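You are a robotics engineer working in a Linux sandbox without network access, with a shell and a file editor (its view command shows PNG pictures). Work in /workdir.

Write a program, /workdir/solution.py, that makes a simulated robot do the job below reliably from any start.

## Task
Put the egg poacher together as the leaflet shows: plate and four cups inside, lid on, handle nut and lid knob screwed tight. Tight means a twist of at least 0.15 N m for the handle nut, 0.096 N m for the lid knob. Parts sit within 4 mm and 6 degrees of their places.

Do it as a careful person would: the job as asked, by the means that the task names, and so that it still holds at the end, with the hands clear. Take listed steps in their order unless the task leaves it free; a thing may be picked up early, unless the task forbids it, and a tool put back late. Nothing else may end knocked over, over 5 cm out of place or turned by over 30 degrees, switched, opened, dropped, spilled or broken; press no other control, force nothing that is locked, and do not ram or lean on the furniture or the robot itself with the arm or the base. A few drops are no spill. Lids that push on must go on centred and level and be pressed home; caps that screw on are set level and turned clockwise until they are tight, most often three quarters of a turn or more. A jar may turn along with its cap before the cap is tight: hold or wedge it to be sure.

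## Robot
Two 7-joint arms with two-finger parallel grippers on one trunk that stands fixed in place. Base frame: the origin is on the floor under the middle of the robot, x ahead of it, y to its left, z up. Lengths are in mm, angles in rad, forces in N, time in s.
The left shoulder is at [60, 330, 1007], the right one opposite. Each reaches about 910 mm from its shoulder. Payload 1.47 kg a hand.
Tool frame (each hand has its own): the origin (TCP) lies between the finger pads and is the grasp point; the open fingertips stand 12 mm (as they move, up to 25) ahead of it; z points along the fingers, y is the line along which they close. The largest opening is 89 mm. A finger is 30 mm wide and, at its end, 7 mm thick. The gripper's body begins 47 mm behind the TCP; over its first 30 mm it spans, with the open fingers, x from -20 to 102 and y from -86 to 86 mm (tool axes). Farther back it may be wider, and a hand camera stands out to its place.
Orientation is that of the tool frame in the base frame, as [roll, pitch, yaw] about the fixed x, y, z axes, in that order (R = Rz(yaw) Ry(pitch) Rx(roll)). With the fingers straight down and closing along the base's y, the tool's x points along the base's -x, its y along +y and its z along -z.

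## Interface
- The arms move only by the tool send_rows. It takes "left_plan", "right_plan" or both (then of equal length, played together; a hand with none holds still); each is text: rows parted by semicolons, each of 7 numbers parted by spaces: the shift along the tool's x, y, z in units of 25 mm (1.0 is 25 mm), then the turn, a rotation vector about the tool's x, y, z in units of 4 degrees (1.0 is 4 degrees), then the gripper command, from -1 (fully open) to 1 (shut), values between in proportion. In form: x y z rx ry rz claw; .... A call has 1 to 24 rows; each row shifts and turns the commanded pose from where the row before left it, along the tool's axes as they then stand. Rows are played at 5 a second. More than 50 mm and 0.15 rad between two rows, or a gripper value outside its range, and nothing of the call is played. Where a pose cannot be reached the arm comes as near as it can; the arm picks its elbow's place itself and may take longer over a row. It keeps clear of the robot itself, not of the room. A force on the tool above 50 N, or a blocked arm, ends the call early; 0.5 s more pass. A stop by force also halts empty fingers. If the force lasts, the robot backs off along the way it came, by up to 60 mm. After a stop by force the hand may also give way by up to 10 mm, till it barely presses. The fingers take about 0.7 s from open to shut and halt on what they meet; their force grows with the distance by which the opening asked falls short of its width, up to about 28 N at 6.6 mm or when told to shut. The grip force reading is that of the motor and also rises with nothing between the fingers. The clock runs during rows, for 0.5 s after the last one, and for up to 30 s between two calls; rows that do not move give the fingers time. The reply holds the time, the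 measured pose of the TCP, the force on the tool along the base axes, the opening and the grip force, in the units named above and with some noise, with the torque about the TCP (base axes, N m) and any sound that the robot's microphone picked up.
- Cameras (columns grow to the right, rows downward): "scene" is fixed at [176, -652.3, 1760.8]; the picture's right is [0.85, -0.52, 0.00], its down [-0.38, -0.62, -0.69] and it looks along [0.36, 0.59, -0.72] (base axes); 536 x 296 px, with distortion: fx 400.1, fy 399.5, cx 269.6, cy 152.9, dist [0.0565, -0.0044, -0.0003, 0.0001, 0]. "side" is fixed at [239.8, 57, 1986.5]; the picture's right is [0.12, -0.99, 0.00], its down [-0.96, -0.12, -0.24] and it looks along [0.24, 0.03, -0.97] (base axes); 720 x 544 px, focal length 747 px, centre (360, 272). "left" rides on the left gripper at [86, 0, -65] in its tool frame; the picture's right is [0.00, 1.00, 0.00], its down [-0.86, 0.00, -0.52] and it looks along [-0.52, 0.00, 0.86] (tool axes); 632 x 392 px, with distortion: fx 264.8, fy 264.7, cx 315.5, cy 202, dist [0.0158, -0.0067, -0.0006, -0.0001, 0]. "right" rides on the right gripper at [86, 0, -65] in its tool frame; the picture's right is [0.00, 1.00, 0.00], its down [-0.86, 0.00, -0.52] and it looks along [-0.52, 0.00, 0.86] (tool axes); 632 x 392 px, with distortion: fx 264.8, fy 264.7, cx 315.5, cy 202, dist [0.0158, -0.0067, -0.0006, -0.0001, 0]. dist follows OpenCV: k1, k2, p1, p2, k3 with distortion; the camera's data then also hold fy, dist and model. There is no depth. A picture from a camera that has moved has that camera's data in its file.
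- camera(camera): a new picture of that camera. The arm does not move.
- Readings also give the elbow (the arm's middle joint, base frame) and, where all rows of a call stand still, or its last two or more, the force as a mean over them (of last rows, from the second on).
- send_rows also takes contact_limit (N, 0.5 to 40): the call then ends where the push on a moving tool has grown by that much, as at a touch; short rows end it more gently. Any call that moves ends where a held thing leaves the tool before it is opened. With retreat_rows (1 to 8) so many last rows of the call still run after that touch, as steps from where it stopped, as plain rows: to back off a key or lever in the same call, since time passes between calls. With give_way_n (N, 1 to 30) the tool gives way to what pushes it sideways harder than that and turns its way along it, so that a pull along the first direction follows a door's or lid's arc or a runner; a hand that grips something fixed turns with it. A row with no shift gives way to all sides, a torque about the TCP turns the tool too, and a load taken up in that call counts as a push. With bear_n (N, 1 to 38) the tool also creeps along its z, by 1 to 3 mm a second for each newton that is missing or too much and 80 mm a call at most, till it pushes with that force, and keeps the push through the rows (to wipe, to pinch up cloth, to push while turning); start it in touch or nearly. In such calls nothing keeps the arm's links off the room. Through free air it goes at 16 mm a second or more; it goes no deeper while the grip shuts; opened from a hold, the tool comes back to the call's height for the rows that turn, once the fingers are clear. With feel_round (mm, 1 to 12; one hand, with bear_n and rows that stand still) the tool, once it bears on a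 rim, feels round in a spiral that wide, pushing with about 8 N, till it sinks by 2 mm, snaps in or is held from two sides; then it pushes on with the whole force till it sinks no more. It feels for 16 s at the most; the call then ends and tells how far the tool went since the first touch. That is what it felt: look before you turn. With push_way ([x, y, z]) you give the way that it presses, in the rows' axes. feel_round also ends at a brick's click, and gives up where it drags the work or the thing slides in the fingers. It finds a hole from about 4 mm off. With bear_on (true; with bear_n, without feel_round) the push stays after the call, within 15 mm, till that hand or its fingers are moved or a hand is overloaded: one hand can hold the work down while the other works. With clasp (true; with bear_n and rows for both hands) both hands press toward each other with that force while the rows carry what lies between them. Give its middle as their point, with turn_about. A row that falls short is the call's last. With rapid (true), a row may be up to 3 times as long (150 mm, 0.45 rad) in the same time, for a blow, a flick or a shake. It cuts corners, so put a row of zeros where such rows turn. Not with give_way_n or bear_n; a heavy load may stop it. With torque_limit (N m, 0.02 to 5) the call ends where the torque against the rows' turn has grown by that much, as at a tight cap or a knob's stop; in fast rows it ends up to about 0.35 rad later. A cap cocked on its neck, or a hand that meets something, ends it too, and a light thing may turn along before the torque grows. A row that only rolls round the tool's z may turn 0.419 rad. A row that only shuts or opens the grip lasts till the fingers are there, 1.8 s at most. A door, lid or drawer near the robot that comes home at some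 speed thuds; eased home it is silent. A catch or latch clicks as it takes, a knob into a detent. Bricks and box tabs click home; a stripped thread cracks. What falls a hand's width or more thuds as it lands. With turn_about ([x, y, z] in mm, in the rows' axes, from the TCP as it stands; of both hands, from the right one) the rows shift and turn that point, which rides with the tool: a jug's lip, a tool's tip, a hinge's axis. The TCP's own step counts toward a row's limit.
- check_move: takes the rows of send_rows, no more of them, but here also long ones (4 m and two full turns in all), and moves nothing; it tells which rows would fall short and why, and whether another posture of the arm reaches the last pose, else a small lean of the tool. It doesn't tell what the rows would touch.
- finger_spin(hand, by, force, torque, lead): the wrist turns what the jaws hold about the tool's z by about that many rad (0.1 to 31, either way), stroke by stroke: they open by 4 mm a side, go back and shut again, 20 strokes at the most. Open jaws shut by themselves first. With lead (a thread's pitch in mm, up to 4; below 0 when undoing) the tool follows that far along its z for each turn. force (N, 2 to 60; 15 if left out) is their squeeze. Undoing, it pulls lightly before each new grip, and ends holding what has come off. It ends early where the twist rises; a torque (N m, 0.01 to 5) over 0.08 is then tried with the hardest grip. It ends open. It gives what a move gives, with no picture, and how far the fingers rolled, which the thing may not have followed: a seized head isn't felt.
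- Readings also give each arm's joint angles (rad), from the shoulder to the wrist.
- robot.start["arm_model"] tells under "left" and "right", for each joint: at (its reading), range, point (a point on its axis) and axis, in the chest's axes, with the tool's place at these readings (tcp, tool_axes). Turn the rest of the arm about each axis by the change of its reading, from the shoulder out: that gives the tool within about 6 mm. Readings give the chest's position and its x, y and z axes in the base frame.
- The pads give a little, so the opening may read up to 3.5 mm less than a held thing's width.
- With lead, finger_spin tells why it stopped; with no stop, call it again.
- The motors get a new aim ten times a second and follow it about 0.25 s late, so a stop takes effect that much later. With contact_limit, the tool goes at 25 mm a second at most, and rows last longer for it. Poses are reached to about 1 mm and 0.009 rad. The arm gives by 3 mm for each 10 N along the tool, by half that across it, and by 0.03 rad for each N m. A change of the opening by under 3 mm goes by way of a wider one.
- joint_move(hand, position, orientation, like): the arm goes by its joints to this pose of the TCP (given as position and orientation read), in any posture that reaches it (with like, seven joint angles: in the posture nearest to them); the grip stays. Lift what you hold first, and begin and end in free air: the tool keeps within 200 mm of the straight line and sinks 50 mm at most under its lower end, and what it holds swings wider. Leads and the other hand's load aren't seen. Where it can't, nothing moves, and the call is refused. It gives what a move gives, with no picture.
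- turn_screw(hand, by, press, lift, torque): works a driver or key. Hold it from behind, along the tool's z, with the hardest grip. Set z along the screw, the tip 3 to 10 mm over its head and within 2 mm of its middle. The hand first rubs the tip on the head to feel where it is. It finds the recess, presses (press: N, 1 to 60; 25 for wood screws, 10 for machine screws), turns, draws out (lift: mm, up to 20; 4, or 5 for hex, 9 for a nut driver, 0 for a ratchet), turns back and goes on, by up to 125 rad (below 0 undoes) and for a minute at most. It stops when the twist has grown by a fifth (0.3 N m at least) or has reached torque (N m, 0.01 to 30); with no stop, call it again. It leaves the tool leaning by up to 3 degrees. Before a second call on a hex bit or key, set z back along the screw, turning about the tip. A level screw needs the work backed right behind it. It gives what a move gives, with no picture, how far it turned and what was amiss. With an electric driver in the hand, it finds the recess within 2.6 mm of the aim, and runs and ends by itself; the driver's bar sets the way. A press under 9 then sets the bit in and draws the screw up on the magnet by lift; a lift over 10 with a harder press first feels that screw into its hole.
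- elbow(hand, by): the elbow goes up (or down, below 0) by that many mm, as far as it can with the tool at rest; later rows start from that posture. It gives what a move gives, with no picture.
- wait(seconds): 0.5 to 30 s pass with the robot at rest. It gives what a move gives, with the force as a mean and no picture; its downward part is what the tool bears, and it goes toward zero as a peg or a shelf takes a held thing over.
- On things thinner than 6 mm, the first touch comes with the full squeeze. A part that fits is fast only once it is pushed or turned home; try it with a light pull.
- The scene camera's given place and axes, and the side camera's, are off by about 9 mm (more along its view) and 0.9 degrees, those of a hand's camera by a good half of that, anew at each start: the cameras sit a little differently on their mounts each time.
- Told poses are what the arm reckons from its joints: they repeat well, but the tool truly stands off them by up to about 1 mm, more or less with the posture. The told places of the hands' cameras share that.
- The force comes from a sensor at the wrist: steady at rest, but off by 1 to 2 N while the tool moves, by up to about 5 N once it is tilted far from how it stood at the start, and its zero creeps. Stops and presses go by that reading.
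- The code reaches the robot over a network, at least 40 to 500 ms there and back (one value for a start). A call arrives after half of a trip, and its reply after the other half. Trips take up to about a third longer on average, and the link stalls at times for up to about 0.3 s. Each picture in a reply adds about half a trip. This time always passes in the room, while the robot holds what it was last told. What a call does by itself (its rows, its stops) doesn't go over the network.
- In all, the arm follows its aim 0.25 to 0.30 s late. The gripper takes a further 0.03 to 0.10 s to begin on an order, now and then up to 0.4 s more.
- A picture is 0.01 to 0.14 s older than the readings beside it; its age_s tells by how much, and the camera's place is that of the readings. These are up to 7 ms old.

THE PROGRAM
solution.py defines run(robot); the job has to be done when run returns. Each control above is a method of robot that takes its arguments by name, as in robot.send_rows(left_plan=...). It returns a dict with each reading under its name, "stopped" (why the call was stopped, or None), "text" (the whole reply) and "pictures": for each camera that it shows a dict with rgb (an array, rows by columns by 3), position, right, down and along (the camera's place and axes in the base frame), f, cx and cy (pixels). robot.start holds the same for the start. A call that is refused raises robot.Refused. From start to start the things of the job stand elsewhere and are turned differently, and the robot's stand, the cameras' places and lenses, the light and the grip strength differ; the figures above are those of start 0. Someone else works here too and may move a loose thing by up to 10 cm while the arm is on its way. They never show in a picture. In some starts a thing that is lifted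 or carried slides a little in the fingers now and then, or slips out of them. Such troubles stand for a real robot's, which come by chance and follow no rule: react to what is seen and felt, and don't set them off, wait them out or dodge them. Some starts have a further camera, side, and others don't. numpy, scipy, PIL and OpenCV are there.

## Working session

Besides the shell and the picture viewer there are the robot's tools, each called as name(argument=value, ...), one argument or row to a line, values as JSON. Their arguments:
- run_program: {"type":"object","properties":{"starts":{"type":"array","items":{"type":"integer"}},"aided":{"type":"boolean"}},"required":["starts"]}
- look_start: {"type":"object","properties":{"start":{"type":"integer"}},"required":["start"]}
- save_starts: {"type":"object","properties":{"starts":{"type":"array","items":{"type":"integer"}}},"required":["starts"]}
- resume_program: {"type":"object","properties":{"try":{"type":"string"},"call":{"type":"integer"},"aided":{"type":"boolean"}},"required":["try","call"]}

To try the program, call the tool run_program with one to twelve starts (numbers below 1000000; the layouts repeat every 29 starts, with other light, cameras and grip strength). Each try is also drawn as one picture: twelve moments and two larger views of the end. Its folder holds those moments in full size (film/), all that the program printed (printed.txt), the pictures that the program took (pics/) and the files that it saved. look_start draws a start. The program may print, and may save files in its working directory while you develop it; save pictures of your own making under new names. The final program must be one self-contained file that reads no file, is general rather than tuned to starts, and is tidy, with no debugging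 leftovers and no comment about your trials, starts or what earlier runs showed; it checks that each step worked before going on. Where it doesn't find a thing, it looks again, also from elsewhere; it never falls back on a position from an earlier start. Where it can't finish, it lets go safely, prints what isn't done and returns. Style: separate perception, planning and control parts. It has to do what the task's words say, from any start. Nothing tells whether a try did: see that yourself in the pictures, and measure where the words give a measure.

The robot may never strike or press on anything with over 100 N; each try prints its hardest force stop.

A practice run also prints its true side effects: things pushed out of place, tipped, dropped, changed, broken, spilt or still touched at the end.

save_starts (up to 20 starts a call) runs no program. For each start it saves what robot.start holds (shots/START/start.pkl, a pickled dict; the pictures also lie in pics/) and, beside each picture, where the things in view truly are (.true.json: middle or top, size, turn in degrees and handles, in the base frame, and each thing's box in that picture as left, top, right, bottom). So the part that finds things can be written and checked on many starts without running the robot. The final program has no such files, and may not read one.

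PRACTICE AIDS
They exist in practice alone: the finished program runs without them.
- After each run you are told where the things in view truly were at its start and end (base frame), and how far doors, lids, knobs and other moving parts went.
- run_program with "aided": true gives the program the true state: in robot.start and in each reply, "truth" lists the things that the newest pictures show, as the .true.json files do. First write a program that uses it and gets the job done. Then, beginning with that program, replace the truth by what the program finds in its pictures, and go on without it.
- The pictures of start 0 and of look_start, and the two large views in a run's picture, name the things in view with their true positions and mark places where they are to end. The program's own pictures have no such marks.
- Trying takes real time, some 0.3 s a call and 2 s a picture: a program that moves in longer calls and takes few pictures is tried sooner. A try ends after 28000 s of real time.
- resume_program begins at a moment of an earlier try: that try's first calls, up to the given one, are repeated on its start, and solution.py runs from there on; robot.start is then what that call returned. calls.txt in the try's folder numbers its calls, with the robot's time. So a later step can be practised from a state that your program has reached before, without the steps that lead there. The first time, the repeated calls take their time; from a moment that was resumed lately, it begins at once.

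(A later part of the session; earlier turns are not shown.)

```bash
cd /workdir; cat dev/parts/34_skills.py; cat dev/exp/trace.py
```

```text
# ======================================================================================
# Control: handling the parts
# ======================================================================================

class Hands:
    """Picks things up, puts them down, seats them and screws them on."""

    PECKS = np.vstack([0 * X, 1.3 * towards(full_circle(6)), 2.6 * towards(full_circle(10))])

    def __init__(self, scene, mover, lookout):
        self.scene, self.mover, self.lookout = scene, mover, lookout

    def approach(self, thing, plan, alone=True):
        """Brings the open fingers round a thing, looking twice on the way that it is still there."""
        arm, grip, handed = plan.arm, plan.grip, isinstance(thing.host, Arm)
        arm.asked_opening = grip.hold.width + plan.gap
        self.mover.travel(arm, (thing.pose @ grip.pose).backed(HOVER), alone and not handed)
        for back in (12, 0):
            self.lookout.confirm(arm, thing, np.full(6, 1.5) if handed else (1.5, 1.5, 0.2, 0.3, 0.3, 1.5))
            tool = (thing.pose @ grip.pose).backed(back)
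            if not arm.move(tool, step=5 if back else 2, contact_limit=4):
                arm.move(arm.aim.backed(1.0))
                if norm(arm.pose.p - tool.p) > 4:
                    raise Trouble(f"the hand met something on its way to the {thing.part.name}")
        arm.settle(tool.at_height(arm.aim.p[2]))

    def _shut(self, thing, plan):
        hold = plan.grip.hold
        if abs(plan.arm.set_opening(max(hold.width - hold.squeeze, 0)) - hold.width) > 4:
            plan.arm.set_opening(hold.width + plan.gap)
            raise Trouble(f"the fingers did not close on the {thing.part.name}")

    def grasp(self, thing, plan):
        arm, grip = plan.arm, plan.grip
        self.approach(thing, plan)
        self._shut(thing, plan)
        arm.grip, arm.taken_from = grip, thing.pose
        thing.attach(arm)
        thing.local = thing.local.shifted((FINGER_OFFSET - thing.local @ grip.centre) * Y)

    def pick(self, thing, plan):
        arm = plan.arm
        self.grasp(thing, plan)
        shift = way_out(self.scene, arm, thing)
        if shift.any():
            arm.play(arm.through([arm.aim.shifted(4 * Z), arm.aim.shifted(4 * Z + shift)], step=8))
        arm.move(arm.chain.drawn_in(arm.aim.shifted(25 * Z)), step=8)

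    def release(self, arm, thing, pose, host=None):
        """Lets go of a thing, which is then expected at that pose."""
        thing.host = host
        thing.pose = pose
        arm.set_opening(arm.grip.hold.width + 7)

    def put_down(self, arm, thing, goal):
        tool = goal @ arm.grip.pose
        self.mover.travel(arm, tool.shifted(20 * Z))
        arm.move(tool.shifted(-4 * Z), step=1.5, contact_limit=3)
        self.mover.check_load(arm)
        self.release(arm, thing, goal)
        arm.back_off()

    def hand_over(self, thing, giving, taking):
        self.pick(thing, giving)
        self.mover.travel(giving.arm, giving.goal @ giving.grip.pose)
        self.lookout.in_hand(giving.arm, thing)
        self.mover.travel(taking.arm, (thing.pose @ taking.grip.pose).backed(2 * HOVER), alone=False)
        self.grasp(thing, taking)
        giving.arm.set_opening(giving.grip.hold.width + 16)
        giving.arm.back_off(2 * HOVER)

    def slide(self, thing, plan):
        self.grasp(thing, plan)
        plan.arm.move(plan.arm.aim.shifted((plan.goal.p - thing.pose.p) * [1, 1, 0]), step=4, contact_limit=15)
        self.release(plan.arm, thing, Pose.upright(thing.pose.p, thing.pose.yaw).at_height(plan.goal.p[2]))
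        plan.arm.back_off()

    def seat(self, thing, plan, step):
        """Brings a held thing over its seat and lowers it in, trying beside the spot where it catches."""
        arm = plan.arm
        self.mover.travel(arm, (plan.goal @ plan.grip.pose).shifted(step.hover * Z))
        self.lookout.confirm_assembly(self.lookout.in_hand(arm, thing))
        tool = plan.goal @ thing.local.inverse()
        if step.thread:
            tool = plan.goal @ Pose(R=plan.grip.pose.R) @ Pose(-thing.local.p)
        height = step.entry + 1
        for nudge in self.PECKS:
            above = tool.shifted(nudge + (height + 2.5) * Z)
            arm.play(arm.through([arm.aim.at_height(max(arm.aim.p[2], above.p[2])), above], step=5))
            arm.settle(above)
            if arm.move(arm.aim.at_height(tool.p[2] - 6), step=1.2, contact_limit=step.push):
                raise Trouble(f"the {thing.part.name} did not meet its seat")
            self.mover.check_load(arm)
            height = arm.pose.p[2] - tool.p[2]
            if height < step.slack:
                return
        raise Trouble(f"the {thing.part.name} would not go in")

    @contextlib.contextmanager
    def holding(self, thing, plan):
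        """Keeps a thing still with one hand while the other one works on it."""
        try:
            self.approach(thing, plan, alone=False)
            self._shut(thing, plan)
            yield
        finally:
            plan.arm.set_opening(plan.grip.hold.width + plan.gap)
            plan.arm.back_off()

    def screw(self, thing, plan, step):
        """Runs a part that sits on its stud, between the open fingers, down the thread and tightens it."""
        arm, host = plan.arm, self.scene.the(step.host)
        self._centre_on(thing, plan)
        left = 2 * np.pi * step.thread / THREAD_PITCH - 0.6
        while left > 0.3:
            rolled, stop = arm.spin(by=min(left, 20.0), lead=THREAD_PITCH, torque=0.08)
            left = 0 if stop else left - max(rolled, 1.0)
        thing.pose = Pose(arm.pose @ FINGER_OFFSET).at_height((host.pose @ step.seats[0]).p[2])
        tight_strokes = (twist for twist in self._strokes(thing, plan, step) if twist >= step.twist)
        proofs = list(itertools.islice(tight_strokes, 3))
        arm.set_opening(plan.grip.hold.width + 9)
        arm.aim = arm.pose
        if len(proofs) < 3:
            raise Trouble(f"the {thing.part.name} did not come tight")

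    def _centre_on(self, thing, plan):
        """Sets the open fingers evenly round a part on its stud."""
        self.lookout.confirm(plan.arm, thing, (1, 1, 0.2, 0.3, 0.3, 0))
        tool = Pose(thing.pose.p + plan.grip.pose.p[2] * Z, tool_axes(plan.arm.aim.yaw)) @ Pose(-FINGER_OFFSET)
        plan.arm.move(tool, step=2)
        plan.arm.settle(tool)

    def _strokes(self, thing, plan, step):
        """Turns the part on in short strokes with the hardest grip; gives the twist at rest after each."""
        arm, pressing = plan.arm, {"bear_n": step.press} if step.press else {}
        for _ in range(5):
            arm.set_opening(plan.grip.hold.width + 9)
            arm.aim = arm.pose
            arm.move(Pose(arm.aim.p, tool_axes(arm.chain.bearing(arm.aim.p) + 30 * DEG)))
            self._centre_on(thing, plan)
            idle = arm.torque[2]
            self._shut(thing, plan)
            for _ in range(15):
                arm.play(3 * [arm.aim] + 2 * [arm.aim @ Pose(R=rotation(10 * DEG * Z))], **pressing)
                yield arm.torque[2] - idle
import pickle, time, traceback, os
np.set_printoptions(suppress=True,precision=1,linewidth=250)
LOG=open('log.txt','w'); NC=[0]; NP=[0]; LINK=[None]; SHOTS=[]; TRUTH={}; DEPTH=[0]; JOB=[None]
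def log(*a): print(f'{NC[0]:4d}/{NP[0]:3d}'+' '*DEPTH[0],*a,file=LOG,flush=True)
NAMES={PAN:'poacher pan',HANDLE:'pan handle',NUT:'handle nut',PLATE:'cup plate',CUP:'egg cup',LID:'poacher lid',KNOB:'lid knob'}
def ps(p): return f'{p.p} y{p.yaw/DEG:.0f} t{p.tilt/DEG:.1f}'
def vs_truth(part,pose):
    T=[t for t in LINK[0].readings.get('truth',[]) if t['name']==NAMES[part]]; m=pose@part.middle
    if not T: return ''
    t=min(T,key=lambda t:norm(m-t['centre'])); return f"| err {m-t['centre']} y{t['yaw']:.0f} t{t['tilt']:.0f}"
def show(v):
    if isinstance(v,Fit): return f'fit {ps(v.pose)} s{v.score:.2f} n{v.count} ch{v.change[:3]}{v.change[3:]/DEG} '+((f'c{colour_share(v.views,v.shape,v.pose):.2f} ' if v.shape.colour else '')+vs_truth(v.shape,v.pose) if v.shape in NAMES else vs_truth(PAN,v.pose))
    if isinstance(v,Transfer):
        t=v.goal@v.grip.pose; return f'<{v.arm.side} c{v.cost:.1f} gap{v.gap} w{v.grip.hold.width} g{v.grip.pose.p} lean{180-t.tilt/DEG:.0f} tw{v.arm.chain.twist(t)/DEG:.0f} -> {ps(v.goal)}>'
    if isinstance(v,Thing): return v.part.name
    if isinstance(v,Step): return 'step '+v.part.name
    if isinstance(v,Arm): return v.side
    if isinstance(v,Pose): return ps(v)
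    return ''
_call=Link.call
def call(self,control,**kw):
    LINK[0]=self; r=_call(self,control,**kw); NC[0]+=1
    side=kw.get('hand') or kw.get('camera') or ('left' if 'left_plan' in kw else 'right')
    if control=='camera': self.last=r['pictures'][side]; NP[0]+=1
    elif control=='check_move':
        if 'every row is in reach' not in r['text']: log('  CHECK',r['text'][:200].replace('\n',' '))
    elif r['stopped'] or control in('finger_spin','joint_move') or 'out of reach' in r['text']:
        log('  .',control,{k:v for k,v in kw.items() if k in('by','contact_limit','bear_n')},str(r['stopped']).replace('the force on the tool changed by as much as was asked','touch').split('; the comm')[0].replace('stopped in ','')[:110],'OUT OF REACH'*('out of reach' in r['text']),r.get('fingers rolled',''),'p',np.array(r[side+'_position']),'F',r[side+'_ft_force'],'Tz',r[side+'_wrist_torque'][2],'op',r[side+'_opening'])
    for l in r['text'].split('\n'):
        if 'sound' in l or 'heard' in l: log('  SOUND',l[:150])
    return r
Link.call=call
def state(job):
    sc=job.scene; idx=lambda h: None if h is None else (h.side if isinstance(h,Arm) else sc.things.index(h))
    return dict(board=sc.board.matrix,leaflet=sc.leaflet.matrix,things=[(t.part.name,t.pose.matrix,idx(t.host)) for t in sc.things])
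_view=Arm.view
def view(self):
    v=_view(self); p=dict(self.link.last); p['rgb']=cv2.imencode('.png',p['rgb'])[1]
    p.update(opening=self.opening,side=self.side,mount=self.mount,truth=self.link.readings.get('truth'),state=state(JOB[0]) if JOB[0] else None,n=NP[0],tool=self.pose.matrix)
    pickle.dump(p,open('views.pkl','ab')); return v
Arm.view=view
def trace(owner,name,after=None,before=True):
    f=getattr(owner,name) if owner else globals()[name]
    def g(*a,**k):
        head=name+' '+' '.join(filter(None,[show(v) for v in a if before or isinstance(v,Thing)]))
        if before: log(head)
        DEPTH[0]+=1; t0=time.process_time()
        try: r=f(*a,**k)
        except Trouble as e:
            if not hasattr(e,'seen'): log('TROUBLE',e); e.seen=1
            raise
        finally: DEPTH[0]-=1
        dt=time.process_time()-t0
        if after or not before: log(' =',head if not before else name,show(r) or ('None' if r is None and not after else ''),after(*a) if after else '','%.0fs'%dt if dt>6 else '')
        return r
    setattr(owner,name,g) if owner else globals().update({name:g})
for n in ('refind','track','refind_assembly','track_in_hand'): trace(None,n,before=False)
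for n in ('locate','_search'): trace(Lookout,n)
for n in ('put_down','hand_over','slide','screw'): trace(Hands,n)
_strokes=Hands._strokes
def strokes(self,thing,plan,step):
    out=[]
    try:
        for t in _strokes(self,thing,plan,step): out.append('%d@%s'%(t*100,rel(step))); yield t
    finally: log('  strokes',*out)
def rel(step):
    T={t['name']:t for t in LINK[0].readings.get('truth',[])}
    try: return '%.0f'%((T[NAMES[step.host]]['yaw']-T[NAMES[step.part]]['yaw']-REL0[0]+180)%360-180)
    except KeyError: return ''
Hands._strokes=strokes; REL0=[0]; _screw=Hands.screw
def screw(self,thing,plan,step):
    REL0[0]=0; REL0[0]=float(rel(step) or 0); return _screw(self,thing,plan,step)
Hands.screw=screw
trace(Hands,'grasp',lambda s,t,p:f'op {p.arm.opening} local {(p.grip.pose@t.local).p}')
trace(Hands,'seat',lambda s,t,p,st:f'at {t.pose.p-p.goal.p} F {p.arm.force}',before=False)
for n in ('parking','handover','putting_down'): trace(TransferPlanner,n,before=False)
trace(Job,'_check',lambda s,a,t,st,*_:'misfit %s'%(np.array(st.misfit(t.local))/[1,1,DEG]),before=False)
_persist=Job._persist
def persist(self,action,*a):
    JOB[0]=self; link=self.arms[0].link
    if action.__name__=='_prepare':
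        log('board',ps(self.scene.board),[a.offset for a in self.arms])
        for t in self.scene.things: log('  ',t.part.name,ps(t.pose))
    self.arms[0].play([self.arms[0].aim])
    pickle.dump(dict(state(self),readings={k:v for k,v in link.readings.items() if k!='pictures'},arms=[(a.offset,a.mount,a.aim.matrix,a.asked_opening) for a in self.arms],n=NC[0],np=NP[0]),open(f'state{NC[0]}.pkl','wb'))
    log('=====',action.__name__,*map(show,a),'t=%.0f'%link.readings['time']); return _persist(self,action,*a)
Job._persist=persist
_calibrate=calibrate
def calibrate(*a):
    r=_calibrate(*a); log('calibrate',r and (r[0][:3],r[1].p)); return r
_run=run
def run(robot):
    try: _run(robot)
    except Exception: log(traceback.format_exc()); print(traceback.format_exc()[-600:])
    log('END t=%.0f cpu=%.0f'%(LINK[0].readings['time'],time.process_time()))
```

```bash
cd /workdir/runs; grep -H "strokes\|END\|SOUND" 025_start*/log.txt | cut -c1-200; echo; grep -n "" 025_start120/log.txt | sed -n '20,150p' | cut -c1-220
```

```text
025_start116/log.txt: 142/ 32    strokes -3@ 4@ 18@ 19@ 26@
025_start116/log.txt: 575/134    strokes 0@ 3@ 6@ 15@ 19@ 24@
025_start116/log.txt: 592/137 END t=1296 cpu=170
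025_start117/log.txt: 302/ 65    strokes 13@ 9@ 5@ -11@ 13@ 15@ 16@ -2@ -13@ 25@ 20@ 6@ -6@ 15@ 22@
025_start117/log.txt: 725/154    strokes 3@ 1@ 6@ 13@ 16@ 24@ 23@
025_start117/log.txt: 742/157 END t=1718 cpu=169
025_start118/log.txt: 197/ 43    strokes 6@ 25@ 20@ 17@ 10@ -6@ 25@
025_start118/log.txt: 563/122    strokes 1@ 3@ 9@ 18@ 21@ 26@
025_start118/log.txt: 580/125 END t=1225 cpu=145
025_start119/log.txt: 189/ 42    strokes -1@ 18@ 30@ 31@
025_start119/log.txt: 551/122    strokes 2@ 1@ 6@ 14@ 18@ 28@
025_start119/log.txt: 568/125 END t=1334 cpu=143
025_start120/log.txt: 623/173    strokes 16@ 22@ 20@ 13@ 0@ -3@ 26@
025_start120/log.txt: 971/252    SOUND heard: thud
025_start120/log.txt:1127/292    strokes 2@ 9@ 15@ 17@ 25@
025_start120/log.txt:1145/295 END t=2429 cpu=722
025_start121/log.txt: 187/ 42    strokes 18@ 21@ 13@ 0@ -12@ 36@
025_start121/log.txt: 666/130    SOUND heard: thud
025_start121/log.txt: 784/152    strokes -4@ 2@ 9@ 15@ 21@ 26@
025_start121/log.txt: 801/155 END t=1589 cpu=165
025_start122/log.txt: 154/ 35    strokes -1@ -7@ 24@ 30@ 20@
025_start122/log.txt: 483/109    strokes 1@ 6@ 13@ 17@ 23@ 26@
025_start122/log.txt: 500/112 END t=1151 cpu=131
025_start123/log.txt: 193/ 42    strokes -1@ 8@ 21@ 30@ 16@ 14@ -1@ 3@ 25@
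025_start123/log.txt: 562/126    strokes 1@ 1@ 6@ 13@ 17@ 25@ 27@
025_start123/log.txt: 579/129 END t=1298 cpu=156
025_start124/log.txt: 191/ 42    strokes 24@ 14@ 8@ 1@ -8@ 21@ 15@ 8@ -4@ 17@ 13@ 11@ 0@ -9@ 21@
025_start124/log.txt: 563/127    strokes 1@ 8@ 16@ 22@ 19@
025_start124/log.txt: 580/130 END t=1246 cpu=150
025_start125/log.txt: 138/ 32    strokes 17@ 26@ 23@ 13@ 1@ 16@ 27@
025_start125/log.txt: 471/106    strokes 1@ 5@ 11@ 14@ 21@ 20@
025_start125/log.txt: 488/109 END t=1020 cpu=135
025_start126/log.txt: 141/ 32    strokes 3@ 16@ 27@ 24@ 20@
025_start126/log.txt: 492/112    strokes -1@ 3@ 10@ 16@ 23@ 26@
025_start126/log.txt: 509/115 END t=1101 cpu=137
025_start127/log.txt: 164/ 37    strokes 6@ -1@ 13@ 22@ 32@ 24@
025_start127/log.txt: 527/113    strokes 1@ 4@ 11@ 16@ 22@ 24@
025_start127/log.txt: 544/116 END t=1099 cpu=137

20:  46/ 16   = refind handle fit [ 384.4 -254.   761.4] y-12 t1.0 s0.48 n989 ch[-0. -0.  0.][-0.  -0.4  0.2] c0.78   6s
21:  58/ 19  = refind_assembly  fit [597.5   2.1 749.8] y-90 t0.0 s0.30 n1991 ch[ 2.  -3.8 -0.3][ 0.   0.  -0.1]   
22:  58/ 19 grasp handle <left c0.2 gap20 w26 g[-1.7  0.4 19.2] lean5 tw-50 -> [ 597.  -125.9  819.3] y-90 t0.0>
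23:  61/ 20   = track handle fit [ 387.3 -256.6  761.2] y-12 t1.1 s0.42 n238 ch[ 2.8 -3.  -0. ][-0.  -0.1 -0.2] c0.66   
24:  63/ 21   = track handle fit [ 387.4 -257.1  760.8] y-12 t1.2 s0.41 n237 ch[ 0.1 -0.4 -0. ][-0.  -0.2  0.1] c0.64   
25:  66/ 21  = grasp  op 26.0 local [-0.3  0.  -0.1] 
26:  70/ 22    = track handle fit [ 596.  -126.8  857.6] y-91 t0.7 s0.41 n182 ch[0.4 0.5 0.6][-0.  -0.5  0.8] c0.68   
27:  70/ 22   = track_in_hand handle fit [ 596.  -126.8  857.6] y-91 t0.7 s0.41 n182 ch[0.4 0.5 0.6][-0.  -0.5  0.8] c0.68   
28:  73/ 22    . send_rows {'contact_limit': 6} row 9 (left hand): touch   p [ 596.5 -121.6  839.5] F [-0.3, -1.0, 0.9] Tz 0.02 op 26.0
29:  73/ 22  = seat handle  at [ 0.6 -0.3 -1.1] F [-0.3 -1.   0.9] 
30:  84/ 25   = refind_assembly  fit [597.7   2.2 749.6] y-90 t0.0 s0.27 n2472 ch[ 0.2  0.1 -0.2][0.  0.  0.4]   15s
31:  84/ 25   = track handle fit [ 598.  -125.4  816.8] y-89 t7.5 s0.47 n950 ch[-0.4 -0.1 -2.2][-1.5  7.4  0.7] c0.73   
32:  84/ 25  = _check handle  misfit [ 0.4 -2.2  7.6] 15s
33:  85/ 25 ===== _fit_all step handle nut t=195
34:  85/ 25 locate handle nut
35:  97/ 28   = refind handle nut fit [ 442.7 -199.6  745.7] y179 t55.8 s0.35 n324 ch[ 0.   0.1 -0. ][-0.4  0.4 -0.4] c0.61   
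36:  97/ 28  = parking  <left c3.7 gap20 w22.4 g[-11.3  -0.4  28.7] lean10 tw-47 -> [400.   20.  739.4] y90 t0.0>  
37:  97/ 28 grasp handle nut <left c3.7 gap20 w22.4 g[-11.3  -0.4  28.7] lean10 tw-47 -> [400.   20.  739.4] y90 t0.0>
38: 103/ 29   = track handle nut fit [ 446.1 -201.9  745.7] y179 t55.8 s0.33 n113 ch[ 3.4 -2.2  0. ][-0.  0. -0.] c0.79   
39: 105/ 30   = track handle nut fit [ 446.5 -202.5  745.7] y179 t55.7 s0.27 n117 ch[ 0.4 -0.7  0. ][0.  0.  0.2] c0.79   
40: 111/ 30  = grasp  op 22.4 local [0.7 0.  0.5] 
41: 112/ 30 put_down left handle nut [400.   20.  739.4] y90 t0.0
42: 115/ 30    . send_rows {'contact_limit': 3} row 16 (left hand): touch   p [397.9  10.2 768. ] F [-0.4, 0.1, -0.1] Tz -0.01 op 22.0
43: 117/ 30 locate handle nut
44: 126/ 33   = refind handle nut None  9s
45: 135/ 36   = refind handle nut fit [399.7  19.7 754.9] y-90 t180.0 s0.24 n886 ch[0.1 0.  0.1][-0. -0.  0.] c0.75   14s
46: 135/ 36  = parking  None  
47: 135/ 36  = handover    
48: 135/ 36 hand_over handle nut <left c2.1 gap20 w15 g[ -0.3  -0.3 -21. ] lean90 tw-35 -> [419.9   6.4 910.2] y-180 t90.0> <right c2.1 gap16 w22.4 g[ 0.4 -0.  33.7] lean90 tw-10 -> [419.9   6.4 910.2] y-180 t90.0>
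49: 135/ 36  grasp handle nut <left c2.1 gap20 w15 g[ -0.3  -0.3 -21. ] lean90 tw-35 -> [419.9   6.4 910.2] y-180 t90.0>
50: 138/ 37    = track handle nut fit [397.9  20.3 754.9] y-90 t180.0 s0.20 n157 ch[-1.8  0.5  0. ][ 0. -0.  0.] c0.76   
51: 138/ 37   TROUBLE the handle nut is not where it was
52: 139/ 37 locate handle nut
53: 148/ 40   = refind handle nut None  8s
54: 157/ 43   = refind handle nut None  11s
55: 157/ 43  _search handle nut
56: 195/ 54   = refind handle nut None  7s
57: 204/ 57   = refind handle nut fit [399.9  19.5 754.8] y180 t180.0 s0.24 n880 ch[0.1 0.  0.1][-0. -0. -0.] c0.76   11s
58: 213/ 60   = refind handle nut None  9s
59: 222/ 63   = refind handle nut None  15s
60: 222/ 63  = parking  None  
61: 222/ 63  = handover    
62: 222/ 63 hand_over handle nut <left c2.1 gap20 w15 g[ -0.3   0.3 -21. ] lean90 tw-35 -> [420.    6.4 904.9] y180 t90.0> <right c2.1 gap16 w22.4 g[ 0.3 -0.3 33.7] lean90 tw35 -> [420.    6.4 904.9] y180 t90.0>
63: 222/ 63  grasp handle nut <left c2.1 gap20 w15 g[ -0.3   0.3 -21. ] lean90 tw-35 -> [420.    6.4 904.9] y180 t90.0>
64: 225/ 64    = track handle nut fit [397.8  20.5 754.9] y180 t180.0 s0.19 n156 ch[-2.1  1.   0. ][0. 0. 0.] c0.75   
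65: 225/ 64   TROUBLE the handle nut is not where it was
66: 226/ 64 locate handle nut
67: 235/ 67   = refind handle nut None  
68: 244/ 70   = refind handle nut None  10s
69: 244/ 70  _search handle nut
70: 281/ 81   = refind handle nut None  
71: 290/ 84   = refind handle nut fit [400.1  19.5 739.8] y0 t0.0 s0.24 n588 ch[ 0.2 -0.2 -0. ][ 0. -0. -0.] c0.72   11s
72: 299/ 87   = refind handle nut None  6s
73: 308/ 90   = refind handle nut fit [399.5  19.4 754.8] y180 t180.0 s0.25 n884 ch[0.  0.  0.1][ 0.   0.  -0.1] c0.75   11s
74: 318/ 93   = refind handle nut None  9s
75: 327/ 96   = refind handle nut None  14s
76: 327/ 96  = parking  None  
77: 327/ 96  = handover    
78: 327/ 96 hand_over handle nut <left c2.1 gap20 w15 g[ -0.3   0.3 -21. ] lean90 tw25 -> [419.8   6.4 902.9] y180 t90.0> <right c2.1 gap16 w22.4 g[-0.1 -0.4 33.7] lean90 tw-85 -> [419.8   6.4 902.9] y180 t90.0>
79: 327/ 96  grasp handle nut <left c2.1 gap20 w15 g[ -0.3   0.3 -21. ] lean90 tw25 -> [419.8   6.4 902.9] y180 t90.0>
80: 330/ 97    = track handle nut fit [397.8  20.5 754.9] y180 t180.0 s0.21 n156 ch[-1.7  1.   0. ][0. 0. 0.] c0.76   
81: 332/ 98    = track handle nut fit [399.1  20.4 754.9] y180 t180.0 s0.23 n147 ch[ 1.3 -0.1  0. ][ 0. -0. -0.] c0.75   
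82: 339/ 98   TROUBLE the fingers did not close on the handle nut
83: 340/ 98 locate handle nut
84: 349/101   = refind handle nut None  7s
85: 358/104   = refind handle nut None  11s
86: 358/104  _search handle nut
87: 396/115   = refind handle nut None  7s
88: 405/118   = refind handle nut None  12s
89: 414/121   = refind handle nut None  10s
90: 421/123    CHECK left hand would fall short: row 8, 9, 10, 11, 12, 13, 14, 15 (row 8: joint 1 at its end (1 is at the shoulder); short by 3.0 mm and 0.052 rad; another posture of the arm reaches the last pose)
91: 422/123    . send_rows {} None OUT OF REACH  p [639.5  28.  986.4] F [0.0, -0.6, 0.5] Tz -0.03 op 88.8
92: 423/123    . joint_move {} None   p [ 387.9  520.1 1042. ] F [0.2, -0.5, 0.3] Tz -0.02 op 88.8
93: 425/124   = refind handle nut None  18s
94: 425/124  _search handle nut
95: 462/135   = refind handle nut None  7s
96: 471/138   = refind handle nut fit [385.7   2.6 755. ] y180 t180.0 s0.24 n879 ch[-0.1  0.   0.2][0. 0. 0.] c0.77   12s
97: 480/141   = refind handle nut None  11s
98: 489/144   = refind handle nut None  20s
99: 489/144  = parking  None  
100: 489/144  = handover    
101: 489/144 hand_over handle nut <left c2.1 gap20 w15 g[ -0.3   0.3 -21. ] lean90 tw-35 -> [419.9   6.4 904.9] y180 t90.0> <right c2.1 gap16 w22.4 g[ 0.1 -0.4 33.7] lean90 tw5 -> [419.9   6.4 904.9] y180 t90.0>
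102: 489/144  grasp handle nut <left c2.1 gap20 w15 g[ -0.3   0.3 -21. ] lean90 tw-35 -> [419.9   6.4 904.9] y180 t90.0>
103: 492/145    = track handle nut fit [384.4   3.2 755. ] y180 t180.0 s0.25 n156 ch[-1.3  0.6  0. ][0. 0. 0.] c0.71   
104: 494/146    = track handle nut fit [384.2   3.4 755.1] y180 t180.0 s0.24 n147 ch[-0.2  0.2  0. ][ 0.  0. -0.] c0.56   
105: 501/146   TROUBLE the fingers did not close on the handle nut
106: 502/146 locate handle nut
107: 511/149   = refind handle nut None  8s
108: 520/152   = refind handle nut None  12s
109: 520/152  _search handle nut
110: 556/163   = refind handle nut fit [368.4 -13.3 740. ] y-0 t0.0 s0.45 n295 ch[-0.1 -0.   0. ][-0.  0.  0.] c0.59   
111: 565/166  = refind_assembly  fit [595.7   5.8 750.1] y-90 t0.0 s0.38 n2488 ch[-1.9  3.6  0.5][ 0.  -0.  -0.3]   
112: 565/166 grasp handle nut <right c0.0 gap20 w22.4 g[-0.3  0.3 30.4] lean0 tw-6 -> [ 595.6 -122.2  827.6] y-30 t0.0>
113: 568/167   = track handle nut fit [368.4 -13.3 740. ] y-0 t0.0 s0.39 n103 ch[0.  0.1 0. ][ 0. -0. -0.] c0.67   
114: 570/168   = track handle nut fit [368.5 -12.9 740. ] y-0 t0.0 s0.40 n112 ch[0.1 0.3 0. ][ 0. -0. -0.] c0.71   
115: 576/168  = grasp  op 22.0 local [ 0.1  0.  -0.7] 
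116: 580/169    = track handle nut fit [ 595.8 -121.6  851.5] y-30 t2.2 s0.38 n76 ch[ 0.3 -0.  -0.4][ 0.   1.9 -0. ] c0.61   
117: 580/169   = track_in_hand handle nut fit [ 595.8 -121.6  851.5] y-30 t2.2 s0.38 n76 ch[ 0.3 -0.  -0.4][ 0.   1.9 -0. ] c0.61   
118: 586/169    . send_rows {'contact_limit': 3} row 8 (right hand): touch   p [ 594.6 -122.8  871.6] F [1.3, -1.1, 0.4] Tz 0.01 op 22.0
119: 590/169    . send_rows {'contact_limit': 3} row 9 (right hand): touch   p [ 595.1 -122.8  865.3] F [1.5, -1.3, 1.1] Tz 0.0 op 22.0
120: 590/169  = seat handle nut  at [0.7 0.  7. ] F [ 1.5 -1.3  1.1] 
121: 594/170  = track pan fit [598.2   4.8 749.9] y-91 t0.5 s0.30 n672 ch[ 1.6 -1.1 -0.2][ 0.  -0.5 -1. ]   
122: 596/171  = track pan fit [598.5   2.2 749.8] y-91 t0.4 s0.36 n437 ch[ 0.3 -2.6 -0.1][ 0.   0.1 -0.2]   
123: 601/171 screw handle nut <right c0.0 gap20 w22.4 g[-0.3  0.3 30.4] lean0 tw-6 -> [ 595.6 -122.2  827.6] y-30 t0.0> step handle nut
124: 602/172   = track handle nut fit [ 595.5 -123.   833.6] y-31 t0.5 s0.32 n109 ch[-0.2  2.9 -0. ][-0. -0. -0.] c0.62   
125: 608/172    . finger_spin {'by': 20.0} None  18.85 p [ 594.1 -122.   862.2] F [1.3, -0.9, 0.7] Tz 0.01 op 34.4
126: 609/172    . finger_spin {'by': 20.0} None  15.882 p [ 594.1 -122.3  860.5] F [1.2, -0.9, 0.9] Tz 0.02 op 34.4
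127: 610/172    . finger_spin {'by': 5.5087044966673115} the twist at the wrist rose to the torque asked for  2.513 p [ 593.8 -122.4  859.8] F [1.1, -0.9, 0.9] Tz 0.02 op 34.4
128: 613/173   = track handle nut fit [ 594.1 -121.6  827.2] y-0 t0.0 s0.34 n113 ch[ 0.3 -0.2  0. ][ 0. -0.  0.] c0.64   
129: 623/173    strokes 16@ 22@ 20@ 13@ 0@ -3@ 26@
130: 637/176   = refind_assembly  fit [594.6   6.8 750.1] y-90 t0.4 s0.36 n2476 ch[-4.   4.6  0.3][0.  0.  1.3]   
131: 637/176   = track handle nut fit [ 594.4 -121.2  827.7] y-0 t0.3 s0.39 n302 ch[0.5 0.2 0.2][-0.3  0.2  0. ] c0.57   
132: 637/176  = _check handle nut  misfit [0.5 0.2 0.4] 
133: 638/176 ===== _fit_all step plate t=1395
134: 640/176   . joint_move {} None   p [ 389.2 -520.7 1040. ] F [1.3, -0.5, 0.8] Tz 0.01 op 88.8
135: 640/176 locate plate
136: 649/179   = refind plate fit [406.3 214.2 743.7] y-179 t4.6 s0.52 n2097 ch[-0.1  0.1 -0.6][ 0.2 -0.1 -0.6]   7s
137: 659/182  = refind_assembly  fit [593.6   3.5 748.9] y-88 t0.4 s0.30 n3021 ch[-1.  -3.3 -1.2][0.  0.  1.6]   
138: 659/182 grasp plate <left c0.0 gap20 w14 g[-0.2 -0.3 30.5] lean0 tw3 -> [593.2   3.4 798.4] y-178 t0.4>
139: 662/183   = track plate fit [407.6 213.  744. ] y-179 t4.3 s0.66 n585 ch[ 1.3 -1.2  0.3][0.2 0.3 0.5]   
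140: 664/184   = track plate fit [407.9 213.1 744.5] y-179 t4.2 s0.58 n476 ch[0.3 0.  0.5][ 0.1  0.1 -0.1]   
141: 670/184  = grasp  op 14.0 local [-0.1  0.  -0.4] 
142: 674/185    = track plate fit [592.8   3.3 833.7] y-179 t1.1 s0.59 n425 ch[-0.  -0.1 -0.7][-0.1  0.2  0.1]   
143: 674/185   = track_in_hand plate fit [592.8   3.3 833.7] y-179 t1.1 s0.59 n425 ch[-0.  -0.1 -0.7][-0.1  0.2  0.1]   
144: 680/185    . send_rows {'contact_limit': 4} row 14 (left hand): touch   p [591.4   5.9 846.1] F [2.6, 1.1, -0.4] Tz 0.0 op 14.0
145: 684/185    . send_rows {'contact_limit': 4} row 18 (left hand): touch   p [592.4   6.4 830.4] F [-0.4, 0.0, 1.1] Tz -0.02 op 14.0
146: 684/185  = seat plate  at [2.1 0.2 0.1] F [-0.4  0.   1.1] 
147: 695/188   = refind_assembly  fit [594.5   4.8 747.8] y-87 t0.4 s0.34 n4497 ch[ 0.9  1.3 -1.1][-0.  -0.   0.9]   
148: 695/188   = track plate fit [594.3   4.5 796.5] y-177 t1.0 s0.47 n1830 ch[-0.1  0.2 -0.8][0.8 0.2 0.4]   
149: 695/188  = _check plate  misfit [ 0.2 -0.8  0.9] 
150: 696/188 ===== _fit_all step cup t=1488
```

```bash
cd /workdir/dev; cat common.py; cat parts/16_track.py
```

```text
import pickle, json, glob, numpy as np
def load(s):
    return pickle.load(open(f'/workdir/shots/{s}/start.pkl','rb'))
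def truth(s):
    out={}
    for f in glob.glob(f'/workdir/shots/{s}/pics/*.true.json'):
        for t in json.load(open(f))['things']:
            out[(t['name'],tuple(t['centre']))]=t
    return list(out.values())
def shots(s,run='005'):
    d=pickle.load(open(f'/workdir/runs/{run}_start{s}/shots.pkl','rb')); return d['shots'],d['extra']
S5=[1,2,3,4,18,19,20,25,26,28]
np.set_printoptions(suppress=True,precision=2,linewidth=200)
def mkview(p,mount=np.zeros(6)):
    import lib
    v=lib.View(p,p['opening'],mount); v.tag=p['tag']; v.side=p['side']; v.raw=p['rgb']; return v
import cv2
def views5(s):
    C=pickle.load(open('/workdir/dev/cal5.pkl','rb')); S,T=shots(s)
    return [mkview(p,C[s,p['side']]) for p in S],T
def zoom(v,centre,half,size=450,pts=(),gain=1,lines=(),col=(0,0,255)):
    """crop round pixel (or 3D point, half in mm) with 3D points overlaid; BGR"""
    centre=np.array(centre,float)
    if len(centre)==3:
        half=half*265/((centre-v.camera.p)@v.camera.z); centre=v.project(centre)
    k=size/(2*half); M=np.array([[k,0,size/2-k*centre[0]],[0,k,size/2-k*centre[1]]])
    im=cv2.warpAffine(v.raw[...,::-1].copy(),M,(size,size),flags=cv2.INTER_CUBIC)
    if gain!=1: im=np.uint8(255*(im/255.)**(1/gain))
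    if len(pts):
        for u in v.project(np.array(pts,float))*k+M[:,2]: cv2.circle(im,tuple(np.int32(u*8)),7,col,-1,cv2.LINE_AA,3)
    for l in lines:
        cv2.polylines(im,[np.int32((v.project(np.array(l,float))*k+M[:,2])*8)],False,(0,255,0),1,cv2.LINE_AA,3)
    return im
def scene_of(s):
    import lib
    d=pickle.load(open(f'/workdir/dev/scenes/scene{s}.pkl','rb')); P=lambda m: lib.Pose(m[:3,3],m[:3,:3]); sc=lib.Scene(P(d['board']),P(d['leaflet']))
    parts={p.name:p for p in (lib.PAN,lib.HANDLE,lib.NUT,lib.PLATE,lib.CUP,lib.LID,lib.KNOB)}
    sc.things=[lib.Thing(parts[n],P(m)) for n,m in d['things']]; return sc
def ps(p): return f'{p.p.round(1)} yaw {np.degrees(p.yaw):.1f} tilt {np.degrees(p.tilt):.1f}'
def PM(m):
    import lib; return lib.Pose(m[:3,3],m[:3,:3])
def scene_from(d):
    import lib
    sc=lib.Scene(PM(d['board']),PM(d['leaflet'])); parts={p.name:p for p in lib.SEARCH_ORDER}
    sc.things=[lib.Thing(parts[n],PM(m)) for n,m,h in d['things']]
    for t,(n,m,h) in zip(sc.things,d['things']):
        t.held=h if isinstance(h,str) else None
        if isinstance(h,int): t.attach(sc.things[h])
    return sc
def run_views(run):
    out={}; f=open(glob.glob(f'/workdir/runs/{run}*/views.pkl')[0] if '_' not in run else f'/workdir/runs/{run}/views.pkl','rb')
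    while True:
        try: p=pickle.load(f)
        except EOFError: return out
        out[p['n']]=p
def rv(p):
    p=dict(p); p['rgb']=cv2.imdecode(p['rgb'],1); p['tag']=p['n']; return mkview(p,p['mount'])
class FakeLink:
    def __init__(s,r): s.readings=r
def arms_of(run):
    import lib
    st=pickle.load(open(sorted(glob.glob(f'/workdir/runs/{run}/state*.pkl'))[0],'rb')); return [lib.Arm(FakeLink(st['readings']),s) for s in lib.SIDES]
def first_views(run,n=10):
    f=open(f'/workdir/runs/{run}/views.pkl','rb'); return [pickle.load(f) for _ in range(n)]
def runs(pat): return sorted(d.split('/')[-2] for d in glob.glob(f'/workdir/runs/{pat}*/views.pkl'))
SEARCH_ORDER = (PAN, PLATE, LID, CUP, HANDLE, KNOB, NUT)
WHOLE_COUNTER = np.array([355, 590, 0])


def fit_at(views, part, place, scene):
    """Identifies a part in those of the views that show its place best."""
    views = best_views(views, place.at_height(scene.ground(place.p) + part.box[1, 2]).p, 6 if part is PAN else 3) or views[:1]
    return identify(views, part, resting_poses(views, part, place, scene), scene)


def read_scene(views, board):
    """Everything on the counter, as views from high above show it."""
    scene = Scene(board, find_leaflet(views, board).pose)
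    for part in SEARCH_ORDER:
        count = len(PLATE_HOLES) if part is CUP else 1
        for place in likely_places(views, part, scene, scene.middle, WHOLE_COUNTER, count):
            scene.things.append(Thing(part, fit_at(views, part, place, scene).pose))
    return scene


def unobstructed(views, scene, *things):
    """The views, knowing that all but these things may stand in the way."""
    screen = Screen(scene.without(*things).points)
    return [view.behind(screen) for view in views]


def candidate_fits(views, scene, thing):
    """Fits of a loose thing where it was last seen, on the counter near there, on its seats and on other things."""
    part, near = thing.part, thing.middle
    yield identify(views, part, [thing.pose] + resting_poses(views, part, Pose.upright(near, thing.pose.yaw), scene), scene)
    for place in likely_places(views, part, scene, near, 170, 2):
        yield fit_at(views, part, place, scene)
    step = next(step for step in STEPS if step.part is part)
    seats = {tuple(seat.p): seat.shifted(step.thread / 2 * Z).turned(DEG * X) for seat in step.free_seats(scene)}
    yield identify(views, part, list(seats.values()), scene)
    yield identify(views, part, [thing.pose] + perched_poses(views, part, near, scene), scene)


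def refind(views, scene, thing):
    """The best fit of a loose thing at or near the place where it was last seen, or None."""
    others, fits = scene.without(thing), []
    for fit in candidate_fits(unobstructed(views, scene, thing), others, thing):
        if certainty(fit) > FOUND and not others.has(thing.part, fit.pose):
            fits.append(fit)
            if certainty(fit) > BEYOND_DOUBT and fit.count > 120:
                break
    return max(fits, key=lambda fit: merit(fit, others), default=None)


def track(views, scene, thing, spread, frame=None):
    """Fits a thing again from about where it is thought to be."""
    return Fit(unobstructed(views, scene, thing), thing.part, thing.pose, spread, frame).search().polish()


def track_in_hand(view, scene, thing, pinch):
    """Fits a held thing, which may have slid and swung in the pinch (a frame with the tool's axes)."""
    slight = track([view], scene, thing, (1.5, 0.3, 1.5, 0.5, 3, 0.5), pinch)
    roll, fits = 5 if thing.part is CUP else 1, []
    for slide, angle in itertools.product((0, 5), np.arange(-30, 31, 15) * DEG):
        start = thing.pose.turned(pinch.y * angle, pinch.p).shifted(slide * pinch.z)
        fits.append(Fit(slight.views, thing.part, start, (3, 0.4, 3, roll, 7, 3), pinch).search((3, 2, 2, 1, 1, 0)).polish())
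    wide = max((fit for fit in fits if not fit.strayed), key=lambda fit: fit.evidence, default=slight)
    return wide if wide.evidence > 1.25 * slight.evidence + 6 and wide.score > slight.score else slight


def assembly_fit(views, scene, spread, pose=None):
    """A fit, not yet run, of the pan with all that is on it as one shape."""
    pan = scene.the(PAN)
    members = [pan] + scene.riders(pan)
    shape = Shape(3, *(solid.moved(pan.pose.inverse() @ member.pose) for member in members for solid in member.part.solids))
    return Fit(unobstructed(views, scene, *members), shape, pose or pan.pose, spread, Pose((pose or pan.pose).p))


def refind_assembly(views, scene):
    """The pose of the pan with all that is on it, also after it has been pushed or turned."""
    pan = scene.the(PAN)
    fits = [assembly_fit(views, scene, (4, 4, 0.4, 0, 0, 5)).scan(blur=2).scan((5,)).search().polish()]
    if fits[0].score < 0.27:
        others = scene.without(pan, *scene.riders(pan))
        for place in likely_places(views, PAN, others, pan.pose.p, 260, 2):
            wide = assembly_fit(views, scene, (2, 2, 0.4, 0, 0, 2))
            poses = [Pose.upright(place.at_height(scene.ground(place.p, 60)).p, yaw) for yaw in full_circle(90)]
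            pose = max(poses, key=lambda pose: evidence(*match(wide.views, wide.shape, pose, 2)))
            fits.append(assembly_fit(views, scene, (2, 2, 0.4, 0, 0, 2), pose).search().polish())
    return max(fits, key=lambda fit: fit.score)
```

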